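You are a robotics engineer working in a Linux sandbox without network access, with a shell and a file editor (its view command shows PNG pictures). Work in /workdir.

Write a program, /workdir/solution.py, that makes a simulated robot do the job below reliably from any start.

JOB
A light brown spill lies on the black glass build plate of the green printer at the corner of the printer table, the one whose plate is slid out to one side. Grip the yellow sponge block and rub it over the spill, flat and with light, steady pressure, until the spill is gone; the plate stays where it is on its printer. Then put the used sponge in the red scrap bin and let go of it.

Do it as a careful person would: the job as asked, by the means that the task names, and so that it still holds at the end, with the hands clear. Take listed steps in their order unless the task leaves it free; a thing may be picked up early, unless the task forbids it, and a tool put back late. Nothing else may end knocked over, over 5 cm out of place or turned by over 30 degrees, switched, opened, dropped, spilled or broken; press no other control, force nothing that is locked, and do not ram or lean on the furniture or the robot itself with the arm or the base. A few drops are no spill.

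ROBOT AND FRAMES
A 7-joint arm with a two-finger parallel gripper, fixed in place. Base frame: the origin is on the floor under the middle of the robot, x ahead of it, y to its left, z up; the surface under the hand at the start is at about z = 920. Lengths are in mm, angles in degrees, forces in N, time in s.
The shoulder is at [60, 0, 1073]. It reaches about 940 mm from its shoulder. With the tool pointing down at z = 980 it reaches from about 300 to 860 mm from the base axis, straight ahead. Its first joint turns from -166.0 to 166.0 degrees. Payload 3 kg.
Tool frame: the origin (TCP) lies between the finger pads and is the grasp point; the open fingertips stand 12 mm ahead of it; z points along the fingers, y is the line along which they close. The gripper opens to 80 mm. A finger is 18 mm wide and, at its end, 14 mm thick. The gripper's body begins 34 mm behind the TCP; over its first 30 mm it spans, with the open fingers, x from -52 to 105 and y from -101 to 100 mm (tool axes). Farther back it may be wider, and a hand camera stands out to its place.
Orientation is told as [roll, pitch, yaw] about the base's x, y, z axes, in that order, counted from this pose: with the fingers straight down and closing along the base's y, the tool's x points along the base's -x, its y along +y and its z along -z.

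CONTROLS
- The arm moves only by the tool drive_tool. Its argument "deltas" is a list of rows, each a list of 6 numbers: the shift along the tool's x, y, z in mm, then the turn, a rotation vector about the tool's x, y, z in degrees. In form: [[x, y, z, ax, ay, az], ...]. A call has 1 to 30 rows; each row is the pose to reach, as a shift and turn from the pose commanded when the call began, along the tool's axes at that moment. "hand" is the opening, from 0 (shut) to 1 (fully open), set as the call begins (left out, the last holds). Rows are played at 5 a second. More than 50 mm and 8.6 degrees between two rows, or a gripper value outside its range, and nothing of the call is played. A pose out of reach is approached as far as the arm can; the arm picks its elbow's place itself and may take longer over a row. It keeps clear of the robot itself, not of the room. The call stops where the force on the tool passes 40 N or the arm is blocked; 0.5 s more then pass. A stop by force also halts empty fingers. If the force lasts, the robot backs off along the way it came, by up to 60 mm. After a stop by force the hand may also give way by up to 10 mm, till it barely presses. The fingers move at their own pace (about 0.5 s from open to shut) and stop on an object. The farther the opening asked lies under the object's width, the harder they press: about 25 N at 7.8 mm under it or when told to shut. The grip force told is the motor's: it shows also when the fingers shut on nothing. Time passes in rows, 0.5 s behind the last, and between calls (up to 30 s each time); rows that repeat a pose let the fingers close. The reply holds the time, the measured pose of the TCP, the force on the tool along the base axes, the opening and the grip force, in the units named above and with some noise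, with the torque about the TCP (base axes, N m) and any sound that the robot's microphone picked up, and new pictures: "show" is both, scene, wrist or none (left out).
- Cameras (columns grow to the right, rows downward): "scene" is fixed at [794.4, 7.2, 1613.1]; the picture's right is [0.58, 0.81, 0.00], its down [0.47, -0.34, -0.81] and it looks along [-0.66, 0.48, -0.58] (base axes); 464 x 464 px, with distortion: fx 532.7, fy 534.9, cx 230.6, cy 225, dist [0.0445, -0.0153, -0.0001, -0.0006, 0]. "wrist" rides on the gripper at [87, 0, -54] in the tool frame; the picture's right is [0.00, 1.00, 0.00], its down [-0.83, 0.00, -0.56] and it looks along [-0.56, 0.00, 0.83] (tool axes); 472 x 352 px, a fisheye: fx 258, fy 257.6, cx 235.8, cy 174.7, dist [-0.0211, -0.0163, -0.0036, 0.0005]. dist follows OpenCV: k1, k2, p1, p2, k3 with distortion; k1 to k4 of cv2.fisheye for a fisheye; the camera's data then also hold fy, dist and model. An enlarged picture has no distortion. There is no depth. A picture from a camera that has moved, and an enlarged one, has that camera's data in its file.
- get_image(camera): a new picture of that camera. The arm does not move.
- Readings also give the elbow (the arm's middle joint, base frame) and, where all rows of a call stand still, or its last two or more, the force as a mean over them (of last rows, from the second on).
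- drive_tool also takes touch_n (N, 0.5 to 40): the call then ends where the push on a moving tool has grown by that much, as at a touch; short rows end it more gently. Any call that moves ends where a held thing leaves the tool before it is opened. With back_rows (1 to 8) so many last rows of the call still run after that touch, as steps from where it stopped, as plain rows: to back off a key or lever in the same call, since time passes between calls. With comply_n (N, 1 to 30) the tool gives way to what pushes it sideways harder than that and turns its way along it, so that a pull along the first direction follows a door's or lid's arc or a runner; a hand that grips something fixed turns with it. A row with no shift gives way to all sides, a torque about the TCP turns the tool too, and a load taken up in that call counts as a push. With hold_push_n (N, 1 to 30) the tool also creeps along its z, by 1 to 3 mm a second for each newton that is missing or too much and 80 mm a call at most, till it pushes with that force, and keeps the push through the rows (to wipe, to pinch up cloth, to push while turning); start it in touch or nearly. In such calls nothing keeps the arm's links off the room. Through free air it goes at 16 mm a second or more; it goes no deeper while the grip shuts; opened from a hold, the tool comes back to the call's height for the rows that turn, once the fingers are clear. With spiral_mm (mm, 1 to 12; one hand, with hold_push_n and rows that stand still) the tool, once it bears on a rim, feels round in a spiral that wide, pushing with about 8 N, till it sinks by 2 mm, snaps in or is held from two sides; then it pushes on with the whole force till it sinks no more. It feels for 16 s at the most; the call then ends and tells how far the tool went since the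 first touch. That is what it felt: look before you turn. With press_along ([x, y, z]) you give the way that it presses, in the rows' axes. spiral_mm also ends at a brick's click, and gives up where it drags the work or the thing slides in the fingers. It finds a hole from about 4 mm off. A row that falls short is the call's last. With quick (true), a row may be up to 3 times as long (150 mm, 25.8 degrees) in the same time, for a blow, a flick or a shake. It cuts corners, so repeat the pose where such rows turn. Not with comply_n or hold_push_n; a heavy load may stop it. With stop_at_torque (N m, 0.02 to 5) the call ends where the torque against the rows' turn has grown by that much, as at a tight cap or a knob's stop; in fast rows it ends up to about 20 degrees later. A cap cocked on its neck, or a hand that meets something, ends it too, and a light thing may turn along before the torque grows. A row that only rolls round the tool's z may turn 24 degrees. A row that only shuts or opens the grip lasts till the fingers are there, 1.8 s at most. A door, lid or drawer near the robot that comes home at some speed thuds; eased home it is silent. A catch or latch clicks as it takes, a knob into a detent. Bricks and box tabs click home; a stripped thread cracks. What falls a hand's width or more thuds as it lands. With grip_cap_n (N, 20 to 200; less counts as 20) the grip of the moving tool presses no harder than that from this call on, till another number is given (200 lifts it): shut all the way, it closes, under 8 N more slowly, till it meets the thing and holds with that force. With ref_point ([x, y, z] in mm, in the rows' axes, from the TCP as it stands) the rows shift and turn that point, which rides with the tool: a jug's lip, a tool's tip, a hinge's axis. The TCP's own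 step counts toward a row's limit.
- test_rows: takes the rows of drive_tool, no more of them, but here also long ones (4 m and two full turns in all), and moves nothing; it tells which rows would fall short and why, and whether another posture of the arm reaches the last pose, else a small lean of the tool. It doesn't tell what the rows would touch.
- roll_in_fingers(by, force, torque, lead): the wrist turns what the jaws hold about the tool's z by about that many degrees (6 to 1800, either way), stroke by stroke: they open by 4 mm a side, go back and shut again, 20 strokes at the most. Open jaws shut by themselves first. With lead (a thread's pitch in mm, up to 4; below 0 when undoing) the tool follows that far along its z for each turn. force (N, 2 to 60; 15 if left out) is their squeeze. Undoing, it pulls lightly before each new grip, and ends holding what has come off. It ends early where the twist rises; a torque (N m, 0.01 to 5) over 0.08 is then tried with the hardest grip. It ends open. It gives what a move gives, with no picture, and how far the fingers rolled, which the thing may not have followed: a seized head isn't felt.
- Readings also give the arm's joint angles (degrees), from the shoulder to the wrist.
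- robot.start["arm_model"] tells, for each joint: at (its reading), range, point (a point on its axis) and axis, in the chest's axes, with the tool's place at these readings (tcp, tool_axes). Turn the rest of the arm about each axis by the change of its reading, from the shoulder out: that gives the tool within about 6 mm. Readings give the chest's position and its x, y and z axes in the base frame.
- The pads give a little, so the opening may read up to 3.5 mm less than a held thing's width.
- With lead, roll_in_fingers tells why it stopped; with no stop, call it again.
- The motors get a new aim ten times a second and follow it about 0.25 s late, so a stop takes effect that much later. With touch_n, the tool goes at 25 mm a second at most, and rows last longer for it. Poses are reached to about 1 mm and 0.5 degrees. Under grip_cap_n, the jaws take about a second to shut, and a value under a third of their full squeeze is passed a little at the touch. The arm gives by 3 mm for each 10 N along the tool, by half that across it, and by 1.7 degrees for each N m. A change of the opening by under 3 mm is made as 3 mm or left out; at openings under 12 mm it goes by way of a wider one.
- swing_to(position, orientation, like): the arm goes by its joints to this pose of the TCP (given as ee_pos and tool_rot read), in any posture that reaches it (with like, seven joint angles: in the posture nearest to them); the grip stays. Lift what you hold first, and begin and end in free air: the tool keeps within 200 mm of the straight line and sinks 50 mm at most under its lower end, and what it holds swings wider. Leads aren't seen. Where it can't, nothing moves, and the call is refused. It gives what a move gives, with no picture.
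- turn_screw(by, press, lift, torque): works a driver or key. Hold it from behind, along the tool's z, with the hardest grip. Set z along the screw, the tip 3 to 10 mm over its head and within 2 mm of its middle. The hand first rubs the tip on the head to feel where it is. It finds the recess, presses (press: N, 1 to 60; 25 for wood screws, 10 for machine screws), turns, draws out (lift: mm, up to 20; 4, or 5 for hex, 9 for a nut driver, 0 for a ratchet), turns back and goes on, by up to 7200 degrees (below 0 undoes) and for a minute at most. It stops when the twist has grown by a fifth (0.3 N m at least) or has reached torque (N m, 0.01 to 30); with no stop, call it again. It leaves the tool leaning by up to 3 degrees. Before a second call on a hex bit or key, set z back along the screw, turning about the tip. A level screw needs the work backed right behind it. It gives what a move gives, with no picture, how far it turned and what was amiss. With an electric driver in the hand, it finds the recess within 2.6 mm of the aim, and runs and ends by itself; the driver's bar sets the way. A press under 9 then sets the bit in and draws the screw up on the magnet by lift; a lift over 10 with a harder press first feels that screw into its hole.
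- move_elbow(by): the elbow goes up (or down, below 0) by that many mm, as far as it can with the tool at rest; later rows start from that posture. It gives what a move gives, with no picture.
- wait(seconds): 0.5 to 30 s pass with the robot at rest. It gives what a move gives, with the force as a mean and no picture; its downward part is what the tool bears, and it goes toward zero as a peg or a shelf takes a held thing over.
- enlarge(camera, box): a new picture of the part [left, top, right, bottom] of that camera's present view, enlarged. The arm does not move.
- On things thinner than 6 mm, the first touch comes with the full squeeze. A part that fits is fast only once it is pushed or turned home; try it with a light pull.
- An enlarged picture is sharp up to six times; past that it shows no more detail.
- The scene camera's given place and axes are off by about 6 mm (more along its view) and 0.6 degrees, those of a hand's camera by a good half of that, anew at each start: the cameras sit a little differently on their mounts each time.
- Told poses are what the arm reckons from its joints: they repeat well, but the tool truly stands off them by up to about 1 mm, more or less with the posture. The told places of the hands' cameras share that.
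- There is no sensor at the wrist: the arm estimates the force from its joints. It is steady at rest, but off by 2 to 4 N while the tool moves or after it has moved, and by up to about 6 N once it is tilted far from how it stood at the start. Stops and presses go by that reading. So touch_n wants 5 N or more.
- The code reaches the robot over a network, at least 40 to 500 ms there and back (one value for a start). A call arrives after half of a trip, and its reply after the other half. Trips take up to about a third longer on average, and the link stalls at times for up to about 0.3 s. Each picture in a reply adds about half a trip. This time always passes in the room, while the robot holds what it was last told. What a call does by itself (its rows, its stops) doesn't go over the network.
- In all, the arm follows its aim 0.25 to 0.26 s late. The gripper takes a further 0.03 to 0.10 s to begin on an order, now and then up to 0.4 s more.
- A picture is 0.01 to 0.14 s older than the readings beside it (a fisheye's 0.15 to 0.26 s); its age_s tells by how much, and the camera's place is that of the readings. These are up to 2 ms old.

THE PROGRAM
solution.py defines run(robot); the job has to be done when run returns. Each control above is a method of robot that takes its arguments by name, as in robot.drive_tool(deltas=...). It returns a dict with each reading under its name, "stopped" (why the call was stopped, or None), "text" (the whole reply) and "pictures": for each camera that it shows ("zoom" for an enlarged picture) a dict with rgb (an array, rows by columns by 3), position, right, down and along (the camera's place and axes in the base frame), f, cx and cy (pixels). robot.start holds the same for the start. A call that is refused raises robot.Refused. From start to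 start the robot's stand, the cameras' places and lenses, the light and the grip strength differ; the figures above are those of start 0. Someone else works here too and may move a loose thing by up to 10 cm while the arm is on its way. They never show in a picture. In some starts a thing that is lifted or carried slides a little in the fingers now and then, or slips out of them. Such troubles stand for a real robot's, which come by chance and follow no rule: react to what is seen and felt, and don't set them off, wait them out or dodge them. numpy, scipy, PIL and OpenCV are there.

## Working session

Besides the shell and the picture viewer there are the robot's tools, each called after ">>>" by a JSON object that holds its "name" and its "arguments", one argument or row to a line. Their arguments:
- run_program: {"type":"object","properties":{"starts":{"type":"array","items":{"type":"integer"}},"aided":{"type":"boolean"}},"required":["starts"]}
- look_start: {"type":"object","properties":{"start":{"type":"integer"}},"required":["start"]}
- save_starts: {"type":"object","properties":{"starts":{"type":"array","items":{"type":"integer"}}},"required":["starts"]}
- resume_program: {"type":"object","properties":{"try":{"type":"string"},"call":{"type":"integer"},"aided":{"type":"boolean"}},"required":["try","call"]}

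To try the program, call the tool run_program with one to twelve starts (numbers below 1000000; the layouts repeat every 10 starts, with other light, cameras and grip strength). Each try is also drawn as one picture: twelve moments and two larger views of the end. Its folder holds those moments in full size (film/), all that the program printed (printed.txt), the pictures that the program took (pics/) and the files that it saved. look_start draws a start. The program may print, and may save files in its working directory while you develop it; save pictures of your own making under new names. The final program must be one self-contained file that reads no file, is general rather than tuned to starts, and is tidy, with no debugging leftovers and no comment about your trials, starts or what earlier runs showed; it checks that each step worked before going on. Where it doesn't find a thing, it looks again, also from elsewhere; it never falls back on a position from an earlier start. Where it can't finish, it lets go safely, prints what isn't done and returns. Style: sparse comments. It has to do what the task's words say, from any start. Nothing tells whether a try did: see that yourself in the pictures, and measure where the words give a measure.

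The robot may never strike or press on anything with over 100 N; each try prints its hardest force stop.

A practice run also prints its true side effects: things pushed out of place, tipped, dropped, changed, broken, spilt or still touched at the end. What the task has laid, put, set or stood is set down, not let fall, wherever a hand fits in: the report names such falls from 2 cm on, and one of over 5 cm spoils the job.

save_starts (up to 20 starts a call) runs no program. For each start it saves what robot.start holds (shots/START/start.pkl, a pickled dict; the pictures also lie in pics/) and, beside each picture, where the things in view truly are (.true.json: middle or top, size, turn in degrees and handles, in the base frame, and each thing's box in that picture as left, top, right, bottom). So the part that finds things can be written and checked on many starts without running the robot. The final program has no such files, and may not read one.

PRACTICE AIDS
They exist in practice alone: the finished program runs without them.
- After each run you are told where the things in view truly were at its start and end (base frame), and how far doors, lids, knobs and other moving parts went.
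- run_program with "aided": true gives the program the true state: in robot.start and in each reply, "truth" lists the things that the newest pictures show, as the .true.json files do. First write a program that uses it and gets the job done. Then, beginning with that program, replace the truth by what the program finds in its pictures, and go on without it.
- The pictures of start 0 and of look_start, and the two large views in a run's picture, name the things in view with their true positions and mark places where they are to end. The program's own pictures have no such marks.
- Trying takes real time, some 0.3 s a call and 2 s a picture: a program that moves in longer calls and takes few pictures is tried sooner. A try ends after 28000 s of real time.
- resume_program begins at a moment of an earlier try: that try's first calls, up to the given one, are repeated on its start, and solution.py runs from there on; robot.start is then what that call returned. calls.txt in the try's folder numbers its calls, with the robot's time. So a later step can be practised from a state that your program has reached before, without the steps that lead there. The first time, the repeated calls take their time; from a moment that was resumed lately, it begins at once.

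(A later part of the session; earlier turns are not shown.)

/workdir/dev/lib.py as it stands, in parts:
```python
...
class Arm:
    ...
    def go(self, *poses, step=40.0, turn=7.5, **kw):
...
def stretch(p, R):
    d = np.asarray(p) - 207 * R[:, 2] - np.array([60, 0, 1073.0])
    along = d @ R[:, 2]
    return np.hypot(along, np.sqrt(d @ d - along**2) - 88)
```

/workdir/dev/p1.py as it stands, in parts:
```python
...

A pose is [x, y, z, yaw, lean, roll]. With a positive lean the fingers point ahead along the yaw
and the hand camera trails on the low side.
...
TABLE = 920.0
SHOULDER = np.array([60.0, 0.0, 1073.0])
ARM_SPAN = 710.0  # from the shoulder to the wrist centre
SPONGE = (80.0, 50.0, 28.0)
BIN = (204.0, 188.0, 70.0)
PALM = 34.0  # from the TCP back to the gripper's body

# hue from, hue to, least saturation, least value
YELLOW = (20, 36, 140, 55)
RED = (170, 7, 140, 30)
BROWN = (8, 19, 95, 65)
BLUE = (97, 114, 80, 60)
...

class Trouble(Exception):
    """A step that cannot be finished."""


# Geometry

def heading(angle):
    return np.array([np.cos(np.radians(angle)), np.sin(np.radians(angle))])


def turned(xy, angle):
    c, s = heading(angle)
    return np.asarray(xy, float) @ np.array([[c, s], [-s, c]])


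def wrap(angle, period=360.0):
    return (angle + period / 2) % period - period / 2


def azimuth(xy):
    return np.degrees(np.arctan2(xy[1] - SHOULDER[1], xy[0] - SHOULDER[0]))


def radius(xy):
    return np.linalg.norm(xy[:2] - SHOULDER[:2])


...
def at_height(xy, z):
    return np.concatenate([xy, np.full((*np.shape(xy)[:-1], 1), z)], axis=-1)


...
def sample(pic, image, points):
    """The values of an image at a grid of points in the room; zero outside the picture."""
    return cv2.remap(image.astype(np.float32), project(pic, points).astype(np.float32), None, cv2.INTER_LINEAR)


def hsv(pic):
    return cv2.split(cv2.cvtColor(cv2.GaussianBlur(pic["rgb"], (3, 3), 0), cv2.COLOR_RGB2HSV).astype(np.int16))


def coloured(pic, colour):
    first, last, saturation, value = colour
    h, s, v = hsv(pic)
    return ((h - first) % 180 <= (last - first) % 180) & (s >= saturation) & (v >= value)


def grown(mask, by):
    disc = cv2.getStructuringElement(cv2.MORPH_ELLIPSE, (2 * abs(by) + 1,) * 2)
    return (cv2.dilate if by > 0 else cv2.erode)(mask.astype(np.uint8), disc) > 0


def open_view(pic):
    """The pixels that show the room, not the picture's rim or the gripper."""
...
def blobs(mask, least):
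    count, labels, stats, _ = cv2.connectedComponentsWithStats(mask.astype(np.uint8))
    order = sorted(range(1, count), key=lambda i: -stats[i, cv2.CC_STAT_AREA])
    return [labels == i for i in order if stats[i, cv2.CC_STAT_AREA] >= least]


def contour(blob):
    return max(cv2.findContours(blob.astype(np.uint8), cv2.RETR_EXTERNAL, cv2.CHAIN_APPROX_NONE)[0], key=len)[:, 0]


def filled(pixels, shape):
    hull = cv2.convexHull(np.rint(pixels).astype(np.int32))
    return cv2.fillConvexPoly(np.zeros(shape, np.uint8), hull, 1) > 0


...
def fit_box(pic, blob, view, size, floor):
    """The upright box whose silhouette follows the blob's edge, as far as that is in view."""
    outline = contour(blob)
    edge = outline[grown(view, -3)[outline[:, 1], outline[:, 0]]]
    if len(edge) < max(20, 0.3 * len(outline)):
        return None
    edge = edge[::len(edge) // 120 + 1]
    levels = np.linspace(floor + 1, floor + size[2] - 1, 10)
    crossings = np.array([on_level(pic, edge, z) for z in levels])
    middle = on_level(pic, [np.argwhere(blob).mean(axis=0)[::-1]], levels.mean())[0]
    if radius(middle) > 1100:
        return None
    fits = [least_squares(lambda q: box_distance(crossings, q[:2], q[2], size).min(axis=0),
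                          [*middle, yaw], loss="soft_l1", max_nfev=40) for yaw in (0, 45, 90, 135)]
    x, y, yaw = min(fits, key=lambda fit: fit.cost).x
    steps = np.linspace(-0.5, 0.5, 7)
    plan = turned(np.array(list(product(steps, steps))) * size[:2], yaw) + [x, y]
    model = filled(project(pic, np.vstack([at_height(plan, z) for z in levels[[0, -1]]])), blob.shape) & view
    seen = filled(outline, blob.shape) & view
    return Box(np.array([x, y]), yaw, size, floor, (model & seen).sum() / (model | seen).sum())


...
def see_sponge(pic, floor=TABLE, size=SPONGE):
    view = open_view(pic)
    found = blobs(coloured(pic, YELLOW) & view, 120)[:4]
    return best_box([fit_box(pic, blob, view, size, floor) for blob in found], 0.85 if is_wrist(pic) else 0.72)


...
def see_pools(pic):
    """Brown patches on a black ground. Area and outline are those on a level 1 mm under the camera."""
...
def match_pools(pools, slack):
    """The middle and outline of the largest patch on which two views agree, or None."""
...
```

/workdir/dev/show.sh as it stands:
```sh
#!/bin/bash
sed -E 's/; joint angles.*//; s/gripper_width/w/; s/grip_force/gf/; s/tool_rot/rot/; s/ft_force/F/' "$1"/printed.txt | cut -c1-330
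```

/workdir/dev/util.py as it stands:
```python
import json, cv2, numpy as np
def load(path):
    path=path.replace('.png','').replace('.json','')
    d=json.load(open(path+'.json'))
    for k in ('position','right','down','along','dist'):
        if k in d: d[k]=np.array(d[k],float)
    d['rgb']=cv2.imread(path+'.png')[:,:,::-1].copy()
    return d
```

```bash
cd /workdir && sed -i 's/^SPONGE = .*/SPONGE = (76.0, 48.0, 27.0)/; s/levels = np.linspace(floor + 1, floor + size\[2\] - 1, 10)/levels = np.linspace(floor + 4, floor + size[2] - 1, 10)/; s/0.85 if is_wrist(pic) else 0.72/0.82 if is_wrist(pic) else 0.72/' dev/p1.py && cat > dev/p2.py <<'EOF'


def held_edge(pic):
    """The picture row of the held sponge's near bottom edge, or None if the fingers are empty."""
    column, row = int(pic["cx"]), int(pic["cy"] + 0.42 * pic["fy"])
    for blob in blobs(coloured(pic, YELLOW), 6000):
        if blob[row - 12:row + 12, column - 25:column + 25].mean() > 0.5:
            return np.sort(blob[:, column - 40:column + 40].argmax(axis=0))[20:-20].mean()
    return None


def grid(half, pitch=1.0):
    ticks = np.arange(-half, half + pitch, pitch)
    return np.stack(np.meshgrid(ticks, ticks, indexing="ij"), axis=-1)


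class Plate:
    """The build plate, in axes at the spill: the first runs into the printer, the second to the left."""

    HALF = 130

    def __init__(self, pics, middle, outline):
        self.xy, self.z = middle[:2], middle[2]
        self.local = grid(self.HALF)
        self.yaw = max(azimuth(self.xy) + np.arange(-45, 45), key=lambda yaw: self.squareness(pics[0], yaw))
        spill = turned(outline - self.xy, -self.yaw)
        self.spill = np.array([spill.min(axis=0), spill.max(axis=0)])
        values = [self.flat(pic, np.where(open_view(pic), hsv(pic)[2], 255)) for pic in pics]
        black = np.min(values, axis=0) < 0.45 * np.percentile(values[0], 75)
        black |= grown(filled(spill[:, ::-1] + self.HALF, black.shape), 4)
        across = black[self.HALF - 25:self.HALF].mean(axis=0)
        along = black[:, self.HALF - 40:self.HALF + 40].mean(axis=1)
        outer, right, left = (np.argmax(np.append(run, 0) < 0.3) for run in
                              (along[self.HALF::-1], across[self.HALF::-1], across[self.HALF:]))
        self.edges = np.array([[-outer, -right], [self.spill[1, 0] + 25, left]])

    def flat(self, pic, image, yaw=None):
        plan = self.xy + turned(self.local, self.yaw if yaw is None else yaw)
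        return sample(pic, image, at_height(plan, self.z))

    def squareness(self, pic, yaw):
        """How well the dark edges around the spill line up with axes at this yaw."""
        shade = np.log(hsv(pic)[2] + 20.0)
        shade = self.flat(pic, shade, yaw)
        inside = (np.linalg.norm(self.local, axis=-1) < self.HALF) & (self.flat(pic, open_view(pic), yaw) > 0.99)
        return sum(np.sum((np.gradient(shade, axis=i) * inside).sum(axis=1 - i) ** 2) for i in (0, 1))

    def pose(self, local, z):
        return pose_at(self.xy + turned(local, self.yaw), z, self.yaw, WIPE_LEAN)

    def rub_range(self):
        """The least and greatest place of the sponge's middle: past the spill, but inside the plate."""
        half = np.array(SPONGE[:2]) / 2
        middle, spread = self.spill.mean(axis=0), np.ptp(self.spill, axis=0) / 2
        sweep = np.maximum(spread + [13, 38] - half, 8)
        return np.array([np.maximum(middle - sweep, self.edges[0] + half + 4),
                         np.minimum(middle + sweep, self.edges[1] - half - 4)])

    def residue(self, pic):
        """The points of the plate that show brown."""
        red, _, blue = cv2.split(cv2.GaussianBlur(pic["rgb"], (5, 5), 0).astype(np.float32))
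        view = open_view(pic) & ~grown(filled(contour(blobs(coloured(pic, YELLOW), 1)[0]), red.shape), 6)
        low = np.maximum(self.edges[0] + 7, [self.spill[0, 0] - 12, -self.HALF])
        inside = ((self.local > low) & (self.local < self.edges[1] - 7)).all(axis=-1) & (self.flat(pic, view) > 0.99)
        return self.local[inside & (self.flat(pic, red - 1.45 * blue) > 7)]


class Clutter:
    """A plan of what stands on the table, from wrist pictures. Heights are unknown, so all but the bin counts as tall."""

    HALF, PITCH = 1150, 5.0

    def __init__(self, pics):
        self.plan = grid(self.HALF, self.PITCH)
        points = at_height(self.plan, TABLE)
        seen, bare, flat, low = np.zeros((4, *points.shape[:2]), bool)
        for pic in pics:
            _, saturation, value = hsv(pic)
            view, dark = open_view(pic), value < 60
            plain = (saturation < 85) & ~dark
            passable = plain | (dark & ~grown(grown(dark, -2), 2)) | grown(coloured(pic, BLUE) | coloured(pic, YELLOW), 2)
            for layer, mask in ((seen, view), (bare, plain), (flat, passable), (low, grown(coloured(pic, RED), 2))):
                layer |= sample(pic, mask & view, points) > 0.5
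        self.to_tall = self.distances(seen & ~flat & ~low)
        self.to_any = self.distances(seen & ~flat)
        self.to_covered = self.distances(~bare)

    def distances(self, mask):
        kept = sum(blobs(mask, 6), np.zeros(mask.shape, bool))
        return self.PITCH * cv2.distanceTransform((~kept).astype(np.uint8), cv2.DIST_L2, 5)

    def gaps(self, points):
        i, j = np.rint((np.clip(points[:, :2], -self.HALF, self.HALF) + self.HALF) / self.PITCH).astype(int).T
        return np.where(points[:, 2] > TABLE + BIN[2] + 10, self.to_tall[i, j], self.to_any[i, j])

    def merit(self, pose, opening):
        """Higher with more room around the hand and the wrist; minus infinity where the hand cannot go."""
        room = self.gaps(hand_points(pose, opening)).min()
        if room < 8 or not reachable(pose):
            return -np.inf
        return min(room, 35) + 0.4 * min(self.gaps(wrist_points(pose)).min(), 90)

    def free_spot(self, landmarks):
        """The barest place between things known to stand on the table."""
        between = filled((np.array(landmarks)[:, ::-1] + self.HALF) / self.PITCH, self.to_any.shape)
        reach = np.linalg.norm(self.plan - SHOULDER[:2], axis=-1)
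        room = np.where(between & (reach > 480) & (reach < 730), self.to_covered, 0)
        if room.max() < 55:
            raise Trouble("there is no free place to set the sponge down")
        return self.plan[np.unravel_index(room.argmax(), room.shape)]


# The arm's shape and reach

def pose_at(xy, z, yaw, lean=0.0, roll=0.0):
    """A pose with its yaw counted the way the last joint can turn."""
    middle = azimuth(xy) + 45
    return np.array([*xy, z, middle + wrap(yaw - middle), lean, roll], float)


def raised(pose, by, back=0.0):
    return pose + [*(-back * heading(azimuth(pose))), by, 0, 0, 0]


def tool_axes(pose):
    return Rotation.from_euler("xyz", [pose[5], -pose[4], pose[3]], degrees=True).as_matrix() * [-1, 1, -1]


def hand_points(pose, opening):
    tips = product((-9, 9), (-opening / 2 - 12, opening / 2 + 12), [12])
    body = product((-26, 26), (-101, -60, -20, 20, 60, 101), (-PALM, -100))
    camera = product((70, 105), (-22, 22), [-42])
    return pose[:3] + np.array([*tips, *body, *camera, (-52, 0, -PALM), (125, 0, -75)]) @ tool_axes(pose).T


def wrist_points(pose):
    """The wrist centre, then the outside of the forearm, which bulges to the left."""
    along = tool_axes(pose)[:, 2]
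    flange = pose[:3] - 207 * along
    left = np.cross(flange - SHOULDER, along)
    left /= np.linalg.norm(left)
    centre = flange - 88 * np.cross(along, left)
    back = (SHOULDER - centre) / np.linalg.norm(SHOULDER - centre)
    return np.array([centre, centre + 85 * left, centre + 60 * left + 110 * back])


def reachable(pose):
    return (np.linalg.norm(wrist_points(pose)[0] - SHOULDER) < ARM_SPAN and radius(pose) > 280
            and -100 < pose[3] - azimuth(pose) < 190)


# Ways to take the sponge

def best_of(options):
    merit, choice = max(options, key=lambda option: option[0], default=(-np.inf, None))
    return (merit, choice) if merit > -np.inf else (merit, None)


def wiping_grip(sponge, clutter):
    """Across the middle of the sponge, leaning as it will on the plate."""
    poses = [pose_at(sponge.xy, sponge.floor + GRIP_HEIGHT, sponge.yaw + turn, WIPE_LEAN) for turn in (0, 180)]
    return best_of((clutter.merit(pose, OPEN) - 0.1 * abs(pose[3] - azimuth(pose)), pose) for pose in poses)


def fetching_grip(sponge, clutter):
    """Any grip across the sponge's width that will do to bring it nearer."""
    options = []
    for turn, skew, shift, (lean, roll) in product(
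            (0, 180), (-8, 0, 8), (0, 14, 24), [*product((0, 10, 20), (-15, 0, 15)), (25, -10), (25, 10), (30, 0)]):
        yaw = sponge.yaw + turn
        pose = pose_at(sponge.xy - shift * heading(yaw), 0, yaw + skew, lean, roll)
        pose[2] = max(sponge.floor + 20, sponge.floor + 3 - hand_points(pose, OPEN)[:, 2].min())
        if hand_points(pose, SHUT)[:4, 2].reshape(2, 2).min(axis=0).max() < sponge.floor + SPONGE[2] - 5:
            options.append((clutter.merit(pose, OPEN) - 0.4 * abs(skew) - 0.02 * shift ** 2 - 0.3 * abs(roll), pose))
    return best_of(options)


def turning_push(sponge, clutter):
    """A sponge lying crosswise at the limit of reach is too long for the fingers and too far for a turned hand.

    The shut fingers draw one of its ends nearer, on an arc about the point on which it pivots.
    """
    away = azimuth(sponge.xy) + wrap(sponge.yaw + 90 - azimuth(sponge.xy), 180)
    options = []
    for side, turn in product((-1, 1), (30, 40, 50, 60)):
        pivot, tip, start = (sponge.xy + turned([y, -side * x], away) for x, y in ((-20, 27), (52, -5), (66, -5)))
        angles = -side * np.linspace(0, turn, 9)
        tips = [start] + [pivot + turned(tip - pivot, angle) for angle in angles]
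        after = sponge._replace(xy=pivot + turned(sponge.xy - pivot, angles[-1]), yaw=sponge.yaw + angles[-1])
        outlook = fetching_grip(after, clutter)[0]
        for first, last in product((-15, 0, 15, 30), (0, 20, 40)):
            yaws = azimuth(start) + side * np.linspace(first, last, len(tips))
            path = [pose_at(xy - 6 * heading(yaw), sponge.floor + 21, yaw, 30) for xy, yaw in zip(tips, yaws)]
            merit = min(clutter.merit(pose, 0) for pose in path)
            options.append((merit + max(outlook, turn - 200) - 0.05 * abs(last - first), path))
    return best_of(options)
EOF
python3 - <<'EOF'
import re
s=open('/workdir/dev/p1.py').read()
s=s.replace("PALM = 34.0  # from the TCP back to the gripper's body\n","""PALM = 34.0  # from the TCP back to the gripper's body
OPEN, SHUT = 70.0, 40.0  # finger openings around and on the sponge; a harder grip would bend it
GRIP_HEIGHT = 23.0  # of the TCP over the sponge's underside
WIPE_LEAN = 25.0  # keeps the hand and wrist out of the printer's frame
""")
open('/workdir/dev/p1.py','w').write(s)
EOF
cat dev/p1.py dev/p2.py > dev/p12.py
cat > dev/t4.py <<'EOF'
import sys, glob, pickle, time
sys.path.insert(0,'dev')
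from p12 import *
from util import load
np.set_printoptions(precision=1,suppress=True,linewidth=200)
OFF={0:(0,0),1:(100,-50),2:(50,-50)}
def off(n): return np.array(OFF[(n%10)%3],float)
ims=[]
for n in (3,1,2,9):
    o=off(n); fs=sorted(glob.glob(f'runs/007_start{n}/pics/*wrist.png')); P=[load(f) for f in fs]
    t=time.time()
    c=Clutter(P[1:3]); s=see_sponge(P[2]); t1=time.time()-t
    print(n,s.xy-o,s.yaw,round(s.match,2),'wipe',wiping_grip(s,c),'fetch',fetching_grip(s,c))
    m,path=turning_push(s,c)
    print('  push',m,None if path is None else (path[0],path[-1]),round(t1,2),round(time.time()-t,2))
    spot=c.free_spot([s.xy,o+[100,460],o+[557,411]]); print('  spot',spot-o)
    im=np.dstack([np.clip(x*4,0,255) for x in (c.to_covered,c.to_any,c.to_tall)]).astype(np.uint8)
    i,j=((spot+1150)/5).astype(int); cv2.circle(im,(j,i),3,(0,0,0),-1)
    ims.append(cv2.resize(np.rot90(im[150:370,280:460]),None,fx=2,fy=2,interpolation=0))
    m=match_pools(see_pools(P[5])+see_pools(P[6]),20); t=time.time()
    pl=Plate([P[6]],*m); print('  plate',m[0]-[*(o+[557,411]),990],pl.yaw,pl.spill.ravel(),pl.edges.ravel(),pl.rub_range().ravel(),time.time()-t)
    if n==3:
        for yaw,xy in ((150,(36,879)),(140,(30,877)),(130,(25,877)),(120,(20,878))):
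            print('   ',yaw,fetching_grip(s._replace(xy=np.array(xy,float),yaw=yaw),c))
cv2.imwrite('/tmp/m1.png',np.hstack(ims))
EOF
python3 dev/t4.py
```

```text
3 [ 56.8 889. ] 191.1061959564568 0.97 wipe (np.float64(-inf), None) fetch (-inf, None)
  push -inf None 0.18 0.51
  spot [340. 615.]
  plate [-0.1 -0.2 -4.2] 55.58330282122576 [-35.4 -30.6  38.   36. ] [ -73. -131.   63.  123.] [-10.4 -44.6  13.   50. ] 0.8841633796691895
    150 (np.float32(45.673798), array([ 56.8, 867. , 944.9, 142. ,  25. , -10. ]))
    140 (np.float32(54.280003), array([ 48.4, 861.6, 940. , 132. ,  30. ,   0. ]))
    130 (np.float32(57.4738), array([ 34. , 866.3, 940. , 130. ,  30. ,   0. ]))
    120 (np.float32(45.849), array([ 27. , 865.9, 940. , 128. ,  30. ,   0. ]))
1 [ 57.6 895.7] 190.65762420055066 0.94 wipe (np.float64(-inf), None) fetch (np.float32(14.267599), array([143.9, 843.1, 944.9,  18.7,  25. ,  10. ]))
  push 133.3366 (array([225.4, 847.3, 941. , 109.2,  30. ,   0. ]), array([193.2, 809.3, 941. , 119.2,  30. ,   0. ])) 0.15 0.49
  spot [345. 615.]
  plate [ 3.6 -4.  -0.8] 55.729832693789504 [-36.3 -30.7  36.   37. ] [ -69. -131.   61.  118.] [-11.3 -44.7  11.   51. ] 0.830512285232544
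2 [ 59.7 888.4] 10.631146634836833 0.98 wipe (np.float64(-inf), None) fetch (-inf, None)
  push 141.5 (array([177.8, 840.1, 941. , 112.2,  30. ,   0. ]), array([135.4, 792.9, 941. , 122.2,  30. ,   0. ])) 0.11 0.44
  spot [340. 620.]
  plate [ 0.8 -1.4 -5.2] 55.283058825643764 [-36.3 -29.7  37.8  35.9] [ -72.  -131.    62.8  123. ] [-11.3 -43.7  12.8  49.9] 0.793811559677124
9 [ 60.6 887.5] 10.91683144358441 0.95 wipe (np.float64(-inf), None) fetch (-inf, None)
  push -inf None 0.11 0.43
  spot [345. 610.]
  plate [-6.8 -6.9  4.2] 55.50539386449999 [-33.9 -29.2  36.6  34.4] [ -69.  -131.    61.6  116. ] [ -8.9 -43.2  11.6  48.4] 0.8234484195709229
```

View /tmp/m1.png

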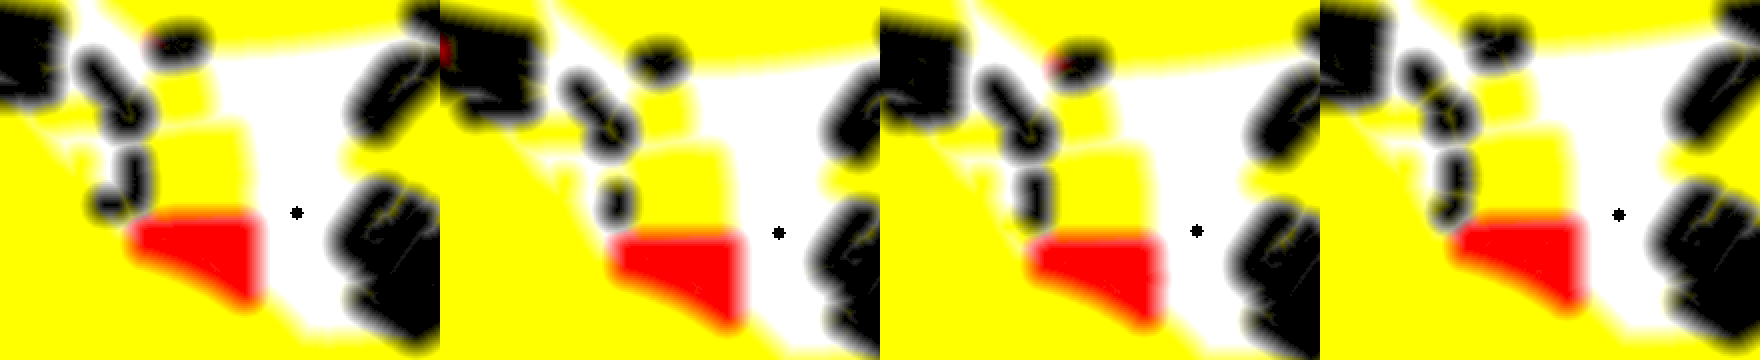

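```bash
cd /workdir && cat > /tmp/t.py <<'EOF'
import sys
sys.path.insert(0,'dev')
from p12 import *
import lib
np.set_printoptions(precision=1,suppress=True,linewidth=200)
for y in (-5,-10,-15):
  for lean in (30,33):
    tip=np.array([60,890])+turned([66,y],10.6)
    out=[]
    for yaw in (70,86,100,115):
        p=pose_at(tip-6*heading(yaw),941,yaw,lean)
        out.append((np.linalg.norm(wrist_points(p)[0]-SHOULDER),lib.stretch(p[:3],tool_axes(p)),hand_points(p,0)[:,2].min()))
    print(y,lean,np.array(out).ravel())
for o in ((100,-50),(50,-50)):
    for lean,roll in((0,-15),(10,-15),(0,-12),(0,-10)):
        p=pose_at(np.array([60,890])+o,946,190.6,lean,roll); print(o,lean,roll,np.linalg.norm(wrist_points(p)[0]-SHOULDER).round(),(wrist_points(p)-[*o,0]).ravel())
EOF
python3 /tmp/t.py; dev/show.sh runs/008_start0 | head -20
```

```text
-5 30 [717.5 717.5 924.9 713.9 713.9 924.9 716.8 716.8 924.9 726.1 726.1 924.9]
-5 33 [710.8 710.8 919.  707.1 707.1 919.  710.1 710.1 919.  719.8 719.8 919. ]
-10 30 [712.6 712.6 924.9 709.1 709.1 924.9 712.  712.  924.9 721.3 721.3 924.9]
-10 33 [705.9 705.9 919.  702.3 702.3 919.  705.3 705.3 919.  715.1 715.1 919. ]
-15 30 [707.8 707.8 924.9 704.3 704.3 924.9 707.2 707.2 924.9 716.6 716.6 924.9]
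-15 33 [701.1 701.1 919.  697.5 697.5 919.  700.5 700.5 919.  710.3 710.3 919. ]
(100, -50) 0 -15 712.0 [  56.9  753.  1124.4  -27.   764.1 1131.4  -17.3  652.1 1121.4]
(100, -50) 10 -15 722.0 [  86.4  759.  1126.9    5.1  771.9 1148.1    9.8  660.1 1133.7]
(100, -50) 0 -12 721.0 [  55.7  762.3 1131.1  -28.4  773.1 1136.7  -18.2  661.3 1126.2]
(100, -50) 0 -10 728.0 [  54.9  768.7 1135.3  -29.3  779.4 1139.9  -18.9  667.6 1129.1]
(50, -50) 0 -15 706.0 [  62.4  752.5 1124.   -22.2  758.4 1129.7   -5.4  647.2 1120.1]
(50, -50) 10 -15 715.0 [  91.5  758.3 1125.6    9.3  766.3 1145.9   20.9  655.  1131.8]
(50, -50) 0 -12 716.0 [  61.2  761.8 1130.8  -23.5  767.5 1135.3   -6.5  656.4 1125.1]
(50, -50) 0 -10 723.0 [  60.2  768.2 1135.1  -24.5  773.8 1138.8   -7.2  662.8 1128.2]
   TRUTH [60.0, 890.0, 934.0] 10.6 948.0 rel [ -22.7  498.  -259.1]
go [ 120.  740. 1150.] 3.4 [118.5, 740.8, 1151.2] [-0.1, -10.0, 90.2] F [0.5, -0.3, -1.1] w 79.9 0.0 
[713, 706, 700, 693, 687, 681, 676, 671, 666, 662, 658, 655, 653, 651]
go [ 124.9  870.9 1011. ] 5.3 [126.3, 870.4, 1010.7] [-0.2, -30.1, 99.9] F [1.1, -2.5, 1.5] w 0.0 19.4 
go [124.9 890.9 941. ] 7.5 [124.0, 890.2, 940.8] [-0.1, -30.1, 99.9] F [-1.4, -0.9, 0.6] w 0.0 19.9 
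   TRUTH [60.0, 890.0, 934.0] 10.6 948.0 rel [-64.   -0.2  -6.8]
go [108.7 875.7 941. ] 8.9 [109.0, 876.3, 941.1] [0.2, -29.8, 100.2] F [1.1, -0.7, -0.2] w 0.0 19.7 
   TRUTH [52.0, 886.0, 934.0] 177.7 948.0 rel [-57.    9.7  -7.1]
go [ 98.2 858.  941. ] 10.1 [98.5, 858.0, 940.1] [0.3, -29.8, 99.7] F [1.7, -0.8, 0.8] w 0.0 19.1 
   TRUTH [44.0, 881.0, 934.0] 164.8 948.0 rel [-54.5  23.   -6.1]
go [ 83.4 843.7 941. ] 11.3 [82.9, 843.8, 941.6] [-0.2, -30.1, 99.9] F [2.0, -0.5, 0.5] w 0.0 19.4 
   TRUTH [34.0, 878.0, 934.0] 146.5 948.0 rel [-48.9  34.2  -7.6]
go [ 65.4 833.7 941. ] 12.5 [66.2, 833.4, 941.5] [-0.2, -30.2, 100.4] F [-0.7, 0.3, -1.0] w 0.0 19.9 
   TRUTH [26.0, 877.0, 934.0] 132.3 948.0 rel [-40.2  43.6  -7.5]
go [ 52.3 829.8 941. ] 13.5 [52.5, 829.7, 940.1] [0.2, -29.9, 99.9] F [2.1, -0.7, -1.2] w 0.0 20.0 
   TRUTH [20.0, 878.0, 934.0] 121.0 948.0 rel [-32.5  48.3  -6.1]
go [  67.5  799.7 1030.1] 15.7 [67.6, 799.4, 1029.9] [0.2, -29.8, 99.9] F [0.9, -0.6, 0.4] w 0.0 19.2 
   TRUTH [20.0, 878.0, 934.0] 121.0 948.0 rel [-47.6  78.6 -95.9]
691.7633358534506
go [  27.7  845.1 1001. ] 17.0 [27.5, 845.7, 1000.7] [0.0, -30.0, 112.9] F [1.6, -0.8, 0.0] w 79.9 0.0 
```

```bash
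cd /workdir && python3 - <<'EOF'
s=open('dev/p1.py').read()
s=s.replace("""A pose is [x, y, z, yaw, lean, roll].""","""A pose is [x, y, z, yaw, lean].""")
s=s.replace("ARM_SPAN = 710.0","ARM_SPAN = 712.0")
s=s.replace("GRIP_HEIGHT = 23.0","GRIP_HEIGHT = 22.0")
s=s.replace("WIPE_LEAN = 25.0  # keeps the hand and wrist out of the printer's frame\n","""LEAN = 30.0  # gains reach on the table and keeps the wrist out of the printer's frame
SQUASH = 3.5  # of the sponge while rubbing: about 3 N
EDGE_GAIN = 3.6  # picture rows that the held sponge's edge moves for each mm of squash
""")
s=s.replace('''class Trouble(Exception):
    """A step that cannot be finished."""
''','''class Trouble(Exception):
    """A step that cannot be finished."""


class Stopped(Trouble):
    """A move that ended early."""


class Slipped(Trouble):
    """The sponge has left the fingers or shifted in them."""
''')
open('dev/p1.py','w').write(s)
s=open('dev/p2.py').read()
s=s.replace("WIPE_LEAN","LEAN")
s=s[:s.index("# The arm's shape and reach")]+'''# The arm's shape and reach

def pose_at(xy, z, yaw, lean):
    """A pose with its yaw counted the way the last joint can turn."""
    middle = azimuth(xy) + 45
    return np.array([*xy, z, middle + wrap(yaw - middle), lean], float)


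def raised(pose, by, back=0.0):
    return pose + [*(-back * heading(azimuth(pose))), by, 0, 0]


def tool_axes(yaw, lean, roll=0.0):
    return Rotation.from_euler("xyz", [roll, -lean, yaw], degrees=True).as_matrix() * [-1, 1, -1]


def hand_points(pose, opening):
    tips = product((-9, 9), (-opening / 2 - 12, opening / 2 + 12), [12])
    body = product((-26, 26), (-101, -60, -20, 20, 60, 101), (-PALM, -100))
    camera = product((70, 105), (-22, 22), [-42])
    return pose[:3] + np.array([*tips, *body, *camera, (-52, 0, -PALM), (125, 0, -75)]) @ tool_axes(*pose[3:]).T


def wrist_points(pose):
    """The wrist centre, then the outside of the forearm, which bulges to the left."""
    along = tool_axes(*pose[3:])[:, 2]
    flange = pose[:3] - 207 * along
    left = np.cross(flange - SHOULDER, along)
    left /= np.linalg.norm(left)
    centre = flange - 88 * np.cross(along, left)
    back = (SHOULDER - centre) / np.linalg.norm(SHOULDER - centre)
    return np.array([centre, centre + 85 * left, centre + 60 * left + 110 * back])


def reachable(pose):
    return (250 < np.linalg.norm(wrist_points(pose)[0] - SHOULDER) < ARM_SPAN
            and -100 < pose[3] - azimuth(pose) < 190)


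# Ways to take the sponge

Plan = namedtuple("Plan", "merit kind poses")
NO_PLAN = Plan(-np.inf, None, [])


def best_plan(plans):
    return max([NO_PLAN, *plans], key=lambda plan: plan.merit)


def plan_grip(sponge, clutter):
    """A grip across the sponge's width: fit to "wipe" with if centred at the full lean, else only to "fetch" it."""
    plans = []
    for turn, skew, shift, lean in product((0, 180), (-8, 0, 8), (0, 5, 15, 24), (0, 15, LEAN)):
        yaw = sponge.yaw + turn
        pose = pose_at(sponge.xy - shift * heading(yaw), sponge.floor + GRIP_HEIGHT, yaw + skew, lean)
        merit = clutter.merit(pose, OPEN) - 0.4 * abs(skew) - 0.6 * shift - 0.03 * abs(pose[3] - azimuth(pose))
        centred = shift <= 5 and lean == LEAN
        plans.append(Plan(merit, "wipe", [pose]) if centred else Plan(merit - 12, "fetch", [pose]))
    return best_plan(plans)


def plan_turn(sponge, clutter):
    """A sponge lying crosswise at the limit of reach is too long for the fingers and too far for a turned hand.

    The shut fingers draw one of its ends nearer, on an arc about the point on which it pivots.
    """
    crosswise = wrap(sponge.yaw + 90 - azimuth(sponge.xy), 180)
    away, plans = azimuth(sponge.xy) + crosswise, []
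    for side, turn in product((-1, 1), (25, 35, 45, 55)):
        if abs(crosswise - side * turn) < abs(crosswise) + 15 or abs(crosswise) > 60:
            continue
        pivot = sponge.xy + turned([27, side * 20], away)
        angles = -side * np.linspace(0, turn, 9)
        swing = 1.1 * angles[-1]
        after = sponge._replace(xy=pivot + turned(sponge.xy - pivot, swing), yaw=sponge.yaw + swing)
        outlook = max(plan_grip(after, clutter).merit, turn - 100)
        for near, first, last in product((6, 12, 18), (0, 15), (15, 30, 45)):
            start, tip = (sponge.xy + turned([-near, -side * end], away) for end in (64, 51))
            tips = [start] + [pivot + turned(tip - pivot, angle) for angle in angles]
            yaws = azimuth(start) + side * np.linspace(first, last, len(tips))
            path = [pose_at(xy - 6 * heading(yaw), sponge.floor + 21, yaw, LEAN) for xy, yaw in zip(tips, yaws)]
            merit = min(clutter.merit(pose, 0) for pose in path)
            plans.append(Plan(min(merit, outlook) + 0.2 * (merit + outlook) - 0.4 * near - 0.1 * last - 35, "turn", path))
    return best_plan(plans)
'''
open('dev/p2.py','w').write(s)
EOF
cat dev/p1.py dev/p2.py > dev/p12.py
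cat > dev/t4.py <<'EOF'
import sys, glob, pickle, time
sys.path.insert(0,'dev')
from p12 import *
from util import load
np.set_printoptions(precision=1,suppress=True,linewidth=200)
OFF={0:(0,0),1:(100,-50),2:(50,-50)}
def off(n): return np.array(OFF[(n%10)%3],float)
def show(p,o): return (round(float(p.merit)),p.kind,*[q-[*o,0,0,0] for q in (p.poses[:1]+p.poses[1:][-1:])])
for n in (3,6,9,1,4,2,5):
    o=off(n); fs=sorted(glob.glob(f'runs/007_start{n}/pics/*wrist.png')); P=[load(f) for f in fs]
    t=time.time()
    c=Clutter(P[1:3]); s=see_sponge(P[2])
    print(n,s.xy-o,round(s.yaw),show(plan_grip(s,c),o),show(plan_turn(s,c),o),round(time.time()-t,2))
    if n in(3,1,2):
        for yaw,xy in ((160,(42,881)),(150,(36,879)),(140,(30,877)),(130,(25,877)),(120,(20,878))):
            s=s._replace(xy=o+xy,yaw=yaw); print('   ',yaw,show(plan_grip(s,c),o),show(plan_turn(s,c),o))
EOF
python3 dev/t4.py
```

```text
Traceback (most recent call last):
  File "/workdir/dev/t4.py", line 13, in <module>
    print(n,s.xy-o,round(s.yaw),show(plan_grip(s,c),o),show(plan_turn(s,c),o),round(time.time()-t,2))
                                ~~~~^^^^^^^^^^^^^^^^^^
  File "/workdir/dev/t4.py", line 8, in show
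    def show(p,o): return (round(float(p.merit)),p.kind,*[q-[*o,0,0,0] for q in (p.poses[:1]+p.poses[1:][-1:])])
                           ~~~~~^^^^^^^^^^^^^^^^
OverflowError: cannot convert float infinity to integer
```

```bash
cd /workdir && sed -i 's/round(float(p.merit))/round(float(p.merit),0)/' dev/t4.py && python3 dev/t4.py | sed 's/array//g'
```

```text
3 [ 56.8 889. ] 191 (-inf, None) (22.0, 'turn', ([120.3, 889.5, 941. ,  86.1,  30. ]), ([ 62.9, 833.3, 941. , 116.1,  30. ])) 0.3
    160 (-inf, None) (20.0, 'turn', ([101.4, 847.6, 941. , 102.3,  30. ]), ([ 62.1, 834.3, 941. , 117.3,  30. ]))
    150 (-inf, None) (15.0, 'turn', ([ 89.8, 836. , 941. , 103.1,  30. ]), ([ 48.7, 830. , 941. , 118.1,  30. ]))
    140 (40.0, 'fetch', ([ 41.5, 867.4, 942. , 132. ,  30. ])) (-6.0, 'turn', ([ 76.6, 825.4, 941. , 104. ,  30. ]), ([ 36.3, 827.9, 941. , 134. ,  30. ]))
    130 (41.0, 'fetch', ([ 34.6, 865.5, 942. , 130. ,  30. ])) (-15.0, 'turn', ([ 63.1, 818.3, 941. , 104.9,  30. ]), ([ 23.6, 828.3, 941. , 134.9,  30. ]))
    120 (37.0, 'wipe', ([ 22.5, 873.7, 942. , 128. ,  30. ])) (-inf, None)
6 [ 59.2 896.8] 10 (-inf, None) (12.0, 'turn', ([126.6, 884.8, 941. , 100.8,  30. ]), ([ 57.7, 833.3, 941. , 130.8,  30. ])) 0.29
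9 [ 60.6 887.5] 11 (-inf, None) (23.0, 'turn', ([124.2, 887.7, 941. ,  85.9,  30. ]), ([ 78.8, 837.7, 941. , 115.9,  30. ])) 0.29
1 [ 57.6 895.7] 191 (-inf, None) (39.0, 'turn', ([122.1, 895.7, 941. ,  94.3,  30. ]), ([ 64.1, 840.4, 941. , 124.3,  30. ])) 0.27
    160 (-inf, None) (39.0, 'turn', ([100.6, 847.5, 941. ,  95.1,  30. ]), ([ 62.8, 834.8, 941. , 125.1,  30. ]))
    150 (69.0, 'wipe', ([ 36., 879., 942., 150.,  30.])) (18.0, 'turn', ([ 89. , 835.8, 941. ,  95.8,  30. ]), ([ 48. , 829.7, 941. , 110.8,  30. ]))
    140 (64.0, 'wipe', ([ 30., 877., 942., 140.,  30.])) (-13.0, 'turn', ([ 75.9, 825.3, 941. ,  96.6,  30. ]), ([ 35.7, 827.4, 941. , 126.6,  30. ]))
    130 (59.0, 'wipe', ([ 25., 877., 942., 138.,  30.])) (-31.0, 'turn', ([ 62.3, 818.2, 941. ,  97.5,  30. ]), ([ -3.9, 836.3, 941. , 112.5,  30. ]))
    120 (37.0, 'wipe', ([ 22.5, 873.7, 942. , 128. ,  30. ])) (-25.0, 'turn', ([ 47.7, 813.6, 941. ,  98.6,  30. ]), ([-22.8, 853.7, 941. , 128.6,  30. ]))
4 [ 58.8 892.1] 11 (-inf, None) (36.0, 'turn', ([123.3, 892.1, 941. ,  94.1,  30. ]), ([ 65.2, 836.8, 941. , 124.1,  30. ])) 0.25
2 [ 59.7 888.4] 11 (-inf, None) (51.0, 'turn', ([124.5, 888.3, 941. ,  97.3,  30. ]), ([ 78.7, 839.1, 941. , 127.3,  30. ])) 0.29
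    160 (66.0, 'wipe', ([ 42., 881., 942., 152.,  30.])) (42.0, 'turn', ([101. , 847.5, 941. ,  98.6,  30. ]), ([ 61.7, 834.2, 941. , 113.6,  30. ]))
    150 (69.0, 'wipe', ([ 36., 879., 942., 150.,  30.])) (10.0, 'turn', ([ 89.4, 835.9, 941. ,  99.3,  30. ]), ([ 48.3, 829.8, 941. , 114.3,  30. ]))
    140 (65.0, 'wipe', ([ 30., 877., 942., 148.,  30.])) (-14.0, 'turn', ([ 76.2, 825.4, 941. , 100.2,  30. ]), ([ 36. , 827.7, 941. , 130.2,  30. ]))
    130 (56.0, 'wipe', ([ 28.2, 873.2, 942. , 138. ,  30. ])) (-92.0, 'turn', ([ 62.7, 818.2, 941. , 101.2,  30. ]), ([-13.5, 845.1, 941. , 131.2,  30. ]))
    120 (31.0, 'wipe', ([ 22.5, 873.7, 942. , 128. ,  30. ])) (-93.0, 'turn', ([ 48.1, 813.7, 941. , 102.3,  30. ]), ([-22.5, 854. , 941. , 132.3,  30. ]))
5 [ 57.7 893. ] 10 (-inf, None) (51.0, 'turn', ([122.6, 892.5, 941. ,  97.5,  30. ]), ([ 75. , 842.9, 941. , 112.5,  30. ])) 0.31
```

```bash
cd /workdir && grep -h "^go" runs/*/printed.txt | sed -E 's/.* w [0-9.-]+ [0-9.-]+ //' | sort | uniq -c | sort -rn | head; sed -n 1,12p runs/008_start5/calls.txt | cut -c1-250; dev/show.sh runs/008_start5 | tail -22
```

```text
     92 
      1 go [ 600.  150. 1200.] | time: 18.2; ee_pos: [599.0, 150.1, 1199.5]; tool_rot: [-0.1, -30.3, 90.5]; ft_force: [0.3, 0.8, 0.5]; torque: [-0.22, -0.16, -0.01]; gripper_width: 79.9; grip_force: 0.0; joint angles: [93.8, -26.4, -74.8, 109.6, 3.5, 67.7, -73.2]; elbow: [147.0, -116.1, 1365.9]; joints allow a turn about the tool's z of: [200.0, -180.0]; chest position: [0.3, 0.0, 1073.0]; chest axes: [[1.0, 0.0, -0.0002], [0.0, 1.0, -0.0001], [0.0002, 0.0001, 1.0]]
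      1 go [ 60.5 889.8 941.2] | time: 13.2; ee_pos: [60.5, 889.9, 941.0]; tool_rot: [0.0, -29.8, 100.1]; ft_force: [0.3, -2.4, 2.1]; torque: [0.07, -0.22, 0.09]; gripper_width: 58.0; grip_force: 4.0; joint angles: [81.8, 67.0, 17.0, 43.1, -12.0, 42.0, -8.6]; elbow: [82.2, 322.1, 1124.0]; joints allow a turn about the tool's z of: [140.0, -210.0]; chest position: [0.1, -0.1, 1073.0]; chest axes: [[1.0, 0.0, 0.0], [0.0, 1.0, 0.0], [0.0, 0.0, 1.0]]; stopped in row 2: the held thing left the tool; the commanded pose is now the measured one
      1 go [ 60.4 890.3 941.6] | time: 12.2; ee_pos: [60.5, 889.8, 941.2]; tool_rot: [0.4, -30.1, 99.9]; ft_force: [-0.4, -0.5, 1.1]; torque: [0.02, -0.28, 0.0]; gripper_width: 64.4; grip_force: 3.2; joint angles: [81.5, 66.8, 17.3, 43.8, -11.8, 41.4, -8.8]; elbow: [83.1, 321.9, 1125.1]; joints allow a turn about the tool's z of: [140.0, -210.0]; chest position: [0.1, -0.1, 1073.0]; chest axes: [[1.0, 0.0, 0.0], [0.0, 1.0, 0.0], [0.0, 0.0, 1.0]]
      1 go [ 60.4 890.3 941.3] | time: 11.2; ee_pos: [60.4, 890.3, 941.6]; tool_rot: [-0.2, -30.0, 100.2]; ft_force: [0.2, -2.2, 2.5]; torque: [0.07, -0.07, -0.05]; gripper_width: 73.1; grip_force: 2.3; joint angles: [81.8, 67.0, 17.0, 43.2, -12.1, 41.6, -8.6]; elbow: [82.0, 322.1, 1124.1]; joints allow a turn about the tool's z of: [140.0, -210.0]; chest position: [0.1, -0.1, 1073.0]; chest axes: [[1.0, 0.0, 0.0], [0.0, 1.0, 0.0], [0.0, 0.0, 1.0]]
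      1 go [ 60. 890. 961.] | time: 7.2; ee_pos: [61.1, 890.8, 961.5]; tool_rot: [0.2, -30.5, 100.0]; ft_force: [-1.0, -0.7, 0.1]; torque: [-0.02, -0.21, 0.01]; gripper_width: 79.9; grip_force: 0.1; joint angles: [81.5, 65.3, 17.4, 43.5, -11.8, 42.6, -8.7]; elbow: [83.1, 320.0, 1132.9]; joints allow a turn about the tool's z of: [140.0, -210.0]; chest position: [0.1, 0.0, 1073.0]; chest axes: [[1.0, 0.0, 0.0], [0.0, 1.0, -0.0001], [0.0, 0.0001, 1.0]]
      1 go [ 60. 890. 951.] | time: 8.7; ee_pos: [59.0, 889.6, 950.5]; tool_rot: [0.1, -29.7, 99.5]; ft_force: [0.3, -0.2, -0.6]; torque: [-0.1, -0.05, -0.03]; gripper_width: 79.9; grip_force: 0.1; joint angles: [82.0, 66.3, 16.9, 43.0, -12.0, 42.9, -7.9]; elbow: [80.9, 320.9, 1127.9]; joints allow a turn about the tool's z of: [140.0, -210.0]; chest position: [0.1, -0.1, 1073.0]; chest axes: [[1.0, 0.0, 0.0], [0.0, 1.0, 0.0], [0.0, 0.0, 1.0]]
      1 go [ 60. 890. 941.] | time: 10.1; ee_pos: [60.4, 890.3, 941.3]; tool_rot: [-0.2, -30.0, 100.2]; ft_force: [0.2, -2.2, 2.3]; torque: [0.06, -0.07, -0.06]; gripper_width: 79.9; grip_force: 0.0; joint angles: [81.8, 67.0, 17.0, 43.2, -12.1, 41.7, -8.6]; elbow: [82.0, 322.1, 1124.1]; joints allow a turn about the tool's z of: [140.0, -210.0]; chest position: [0.1, -0.1, 1073.0]; chest axes: [[1.0, 0.0, 0.0], [0.0, 1.0, 0.0], [0.0, 0.0, 1.0]]
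      1 go [ 60. 885. 976.] | time: 5.6; ee_pos: [59.7, 885.2, 976.8]; tool_rot: [-0.3, -30.1, 100.2]; ft_force: [-0.3, -2.0, -0.4]; torque: [0.04, -0.12, -0.02]; gripper_width: 79.9; grip_force: 0.1; joint angles: [81.0, 61.9, 17.3, 47.4, -12.0, 42.6, -8.1]; elbow: [85.1, 315.9, 1152.0]; joints allow a turn about the tool's z of: [140.0, -210.0]; chest position: [0.1, 0.0, 1073.0]; chest axes: [[1.0, 0.0001, 0.0], [-0.0001, 1.0, -0.0001], [0.0, 0.0001, 1.0]]
      1 go [ 60. 870. 991.] | time: 15.0; ee_pos: [60.3, 869.5, 991.1]; tool_rot: [0.0, -29.9, 100.0]; ft_force: [1.1, -0.6, 0.1]; torque: [-0.17, 0.0, 0.03]; gripper_width: 57.6; grip_force: 3.1; joint angles: [79.1, 55.3, 17.9, 57.5, -11.9, 39.6, -7.2]; elbow: [92.9, 304.1, 1188.1]; joints allow a turn about the tool's z of: [140.0, -210.0]; chest position: [0.1, -0.1, 1073.0]; chest axes: [[1.0, 0.0, 0.0], [0.0, 1.0, 0.0], [0.0, 0.0, 1.0]]
1 3.2 s drive_tool
2 6.8 s drive_tool
3 10.0 s drive_tool
4 11.0 s drive_tool
5 12.8 s drive_tool
6 16.2 s drive_tool
7 18.2 s drive_tool
8 19.2 s drive_tool
9 21.2 s drive_tool
10 22.6 s drive_tool
11 24.9 s drive_tool
12 25.9 s drive_tool
go [110. 840. 946.] 10.0 [109.8, 839.3, 946.5] [-15.0, -0.1, -169.6] F [-0.7, 0.1, -0.7] w 68.0 0.0 
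   TRUTH [110.0, 840.0, 934.0] 10.6 948.0 rel [  0.2   0.7 -12.5]
go [109.8 839.3 946.5] 11.0 [110.0, 839.2, 946.6] [-15.0, -0.1, -169.1] F [-0.9, 0.2, -0.4] w 39.6 3.2 
   TRUTH [109.0, 843.0, 934.0] 10.7 949.0 rel [ -1.    3.8 -12.6]
go [110. 820. 996.] 12.8 [110.3, 820.2, 994.8] [-15.1, -0.1, -169.7] F [-0.9, -0.4, 1.4] w 39.6 2.6 
   TRUTH [109.0, 824.0, 982.0] 10.3 997.0 rel [ -1.3   3.8 -12.8]
go [350. 600. 996.] 16.2 [350.4, 600.6, 997.8] [-15.2, -0.2, 145.0] F [-0.2, 0.6, 1.4] w 39.6 2.3 
   TRUTH [353.0, 604.0, 985.0] 144.6 1000.0 rel [  2.6   3.4 -12.8]
go [350. 600. 946.] 18.2 [349.6, 600.5, 946.6] [-15.1, 0.5, 145.1] F [-0.5, -0.1, 1.6] w 39.6 2.6 
   TRUTH [352.0, 604.0, 934.0] 144.6 949.0 rel [  2.4   3.5 -12.6]
go [349.6 600.5 946.6] 19.2 [349.3, 599.7, 946.2] [-14.7, -0.1, 145.1] F [-0.9, 0.2, 2.2] w 67.6 0.0 
go [ 350.  600. 1026.] 21.2 [350.5, 599.6, 1025.6] [-15.1, 0.0, 145.1] F [0.7, -0.5, 0.2] w 67.6 0.2 
   TRUTH [352.0, 603.0, 934.0] 144.9 948.0 rel [  1.5   3.4 -91.6]
go [ 350.  600. 1026.] 22.6 [349.8, 601.0, 1026.7] [0.1, -18.1, 144.7] F [0.0, -0.9, -0.7] w 79.6 0.0 
go [352. 603. 941.] 24.9 [352.1, 602.2, 940.0] [0.0, -18.0, 144.7] F [-1.1, -0.4, 0.8] w 79.6 0.0 
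   TRUTH [352.0, 603.0, 934.0] 144.9 948.0 rel [-0.1  0.8 -6. ]
go [352.1 602.2 940. ] 25.9 [352.3, 602.3, 940.0] [0.0, -18.0, 144.7] F [-1.1, -0.5, 1.0] w 40.8 3.0 
   TRUTH [351.0, 603.0, 934.0] 144.6 948.0 rel [-1.3  0.7 -6. ]
go [ 352.  603. 1001.] 27.9 [352.3, 602.7, 1000.9] [-0.1, -18.0, 145.2] F [0.0, -0.4, -0.2] w 40.8 2.9 
   TRUTH [351.0, 603.0, 995.0] 145.3 1009.0 rel [-1.3  0.3 -5.9]
go [ 613.1  369.2 1101. ] 33.3 [612.2, 369.3, 1101.3] [0.1, -17.9, 55.0] F [-1.1, 0.1, -0.9] w 40.8 3.7 
   TRUTH [613.0, 370.0, 1095.0] 54.1 1109.0 rel [ 0.8  0.7 -6.3]
```

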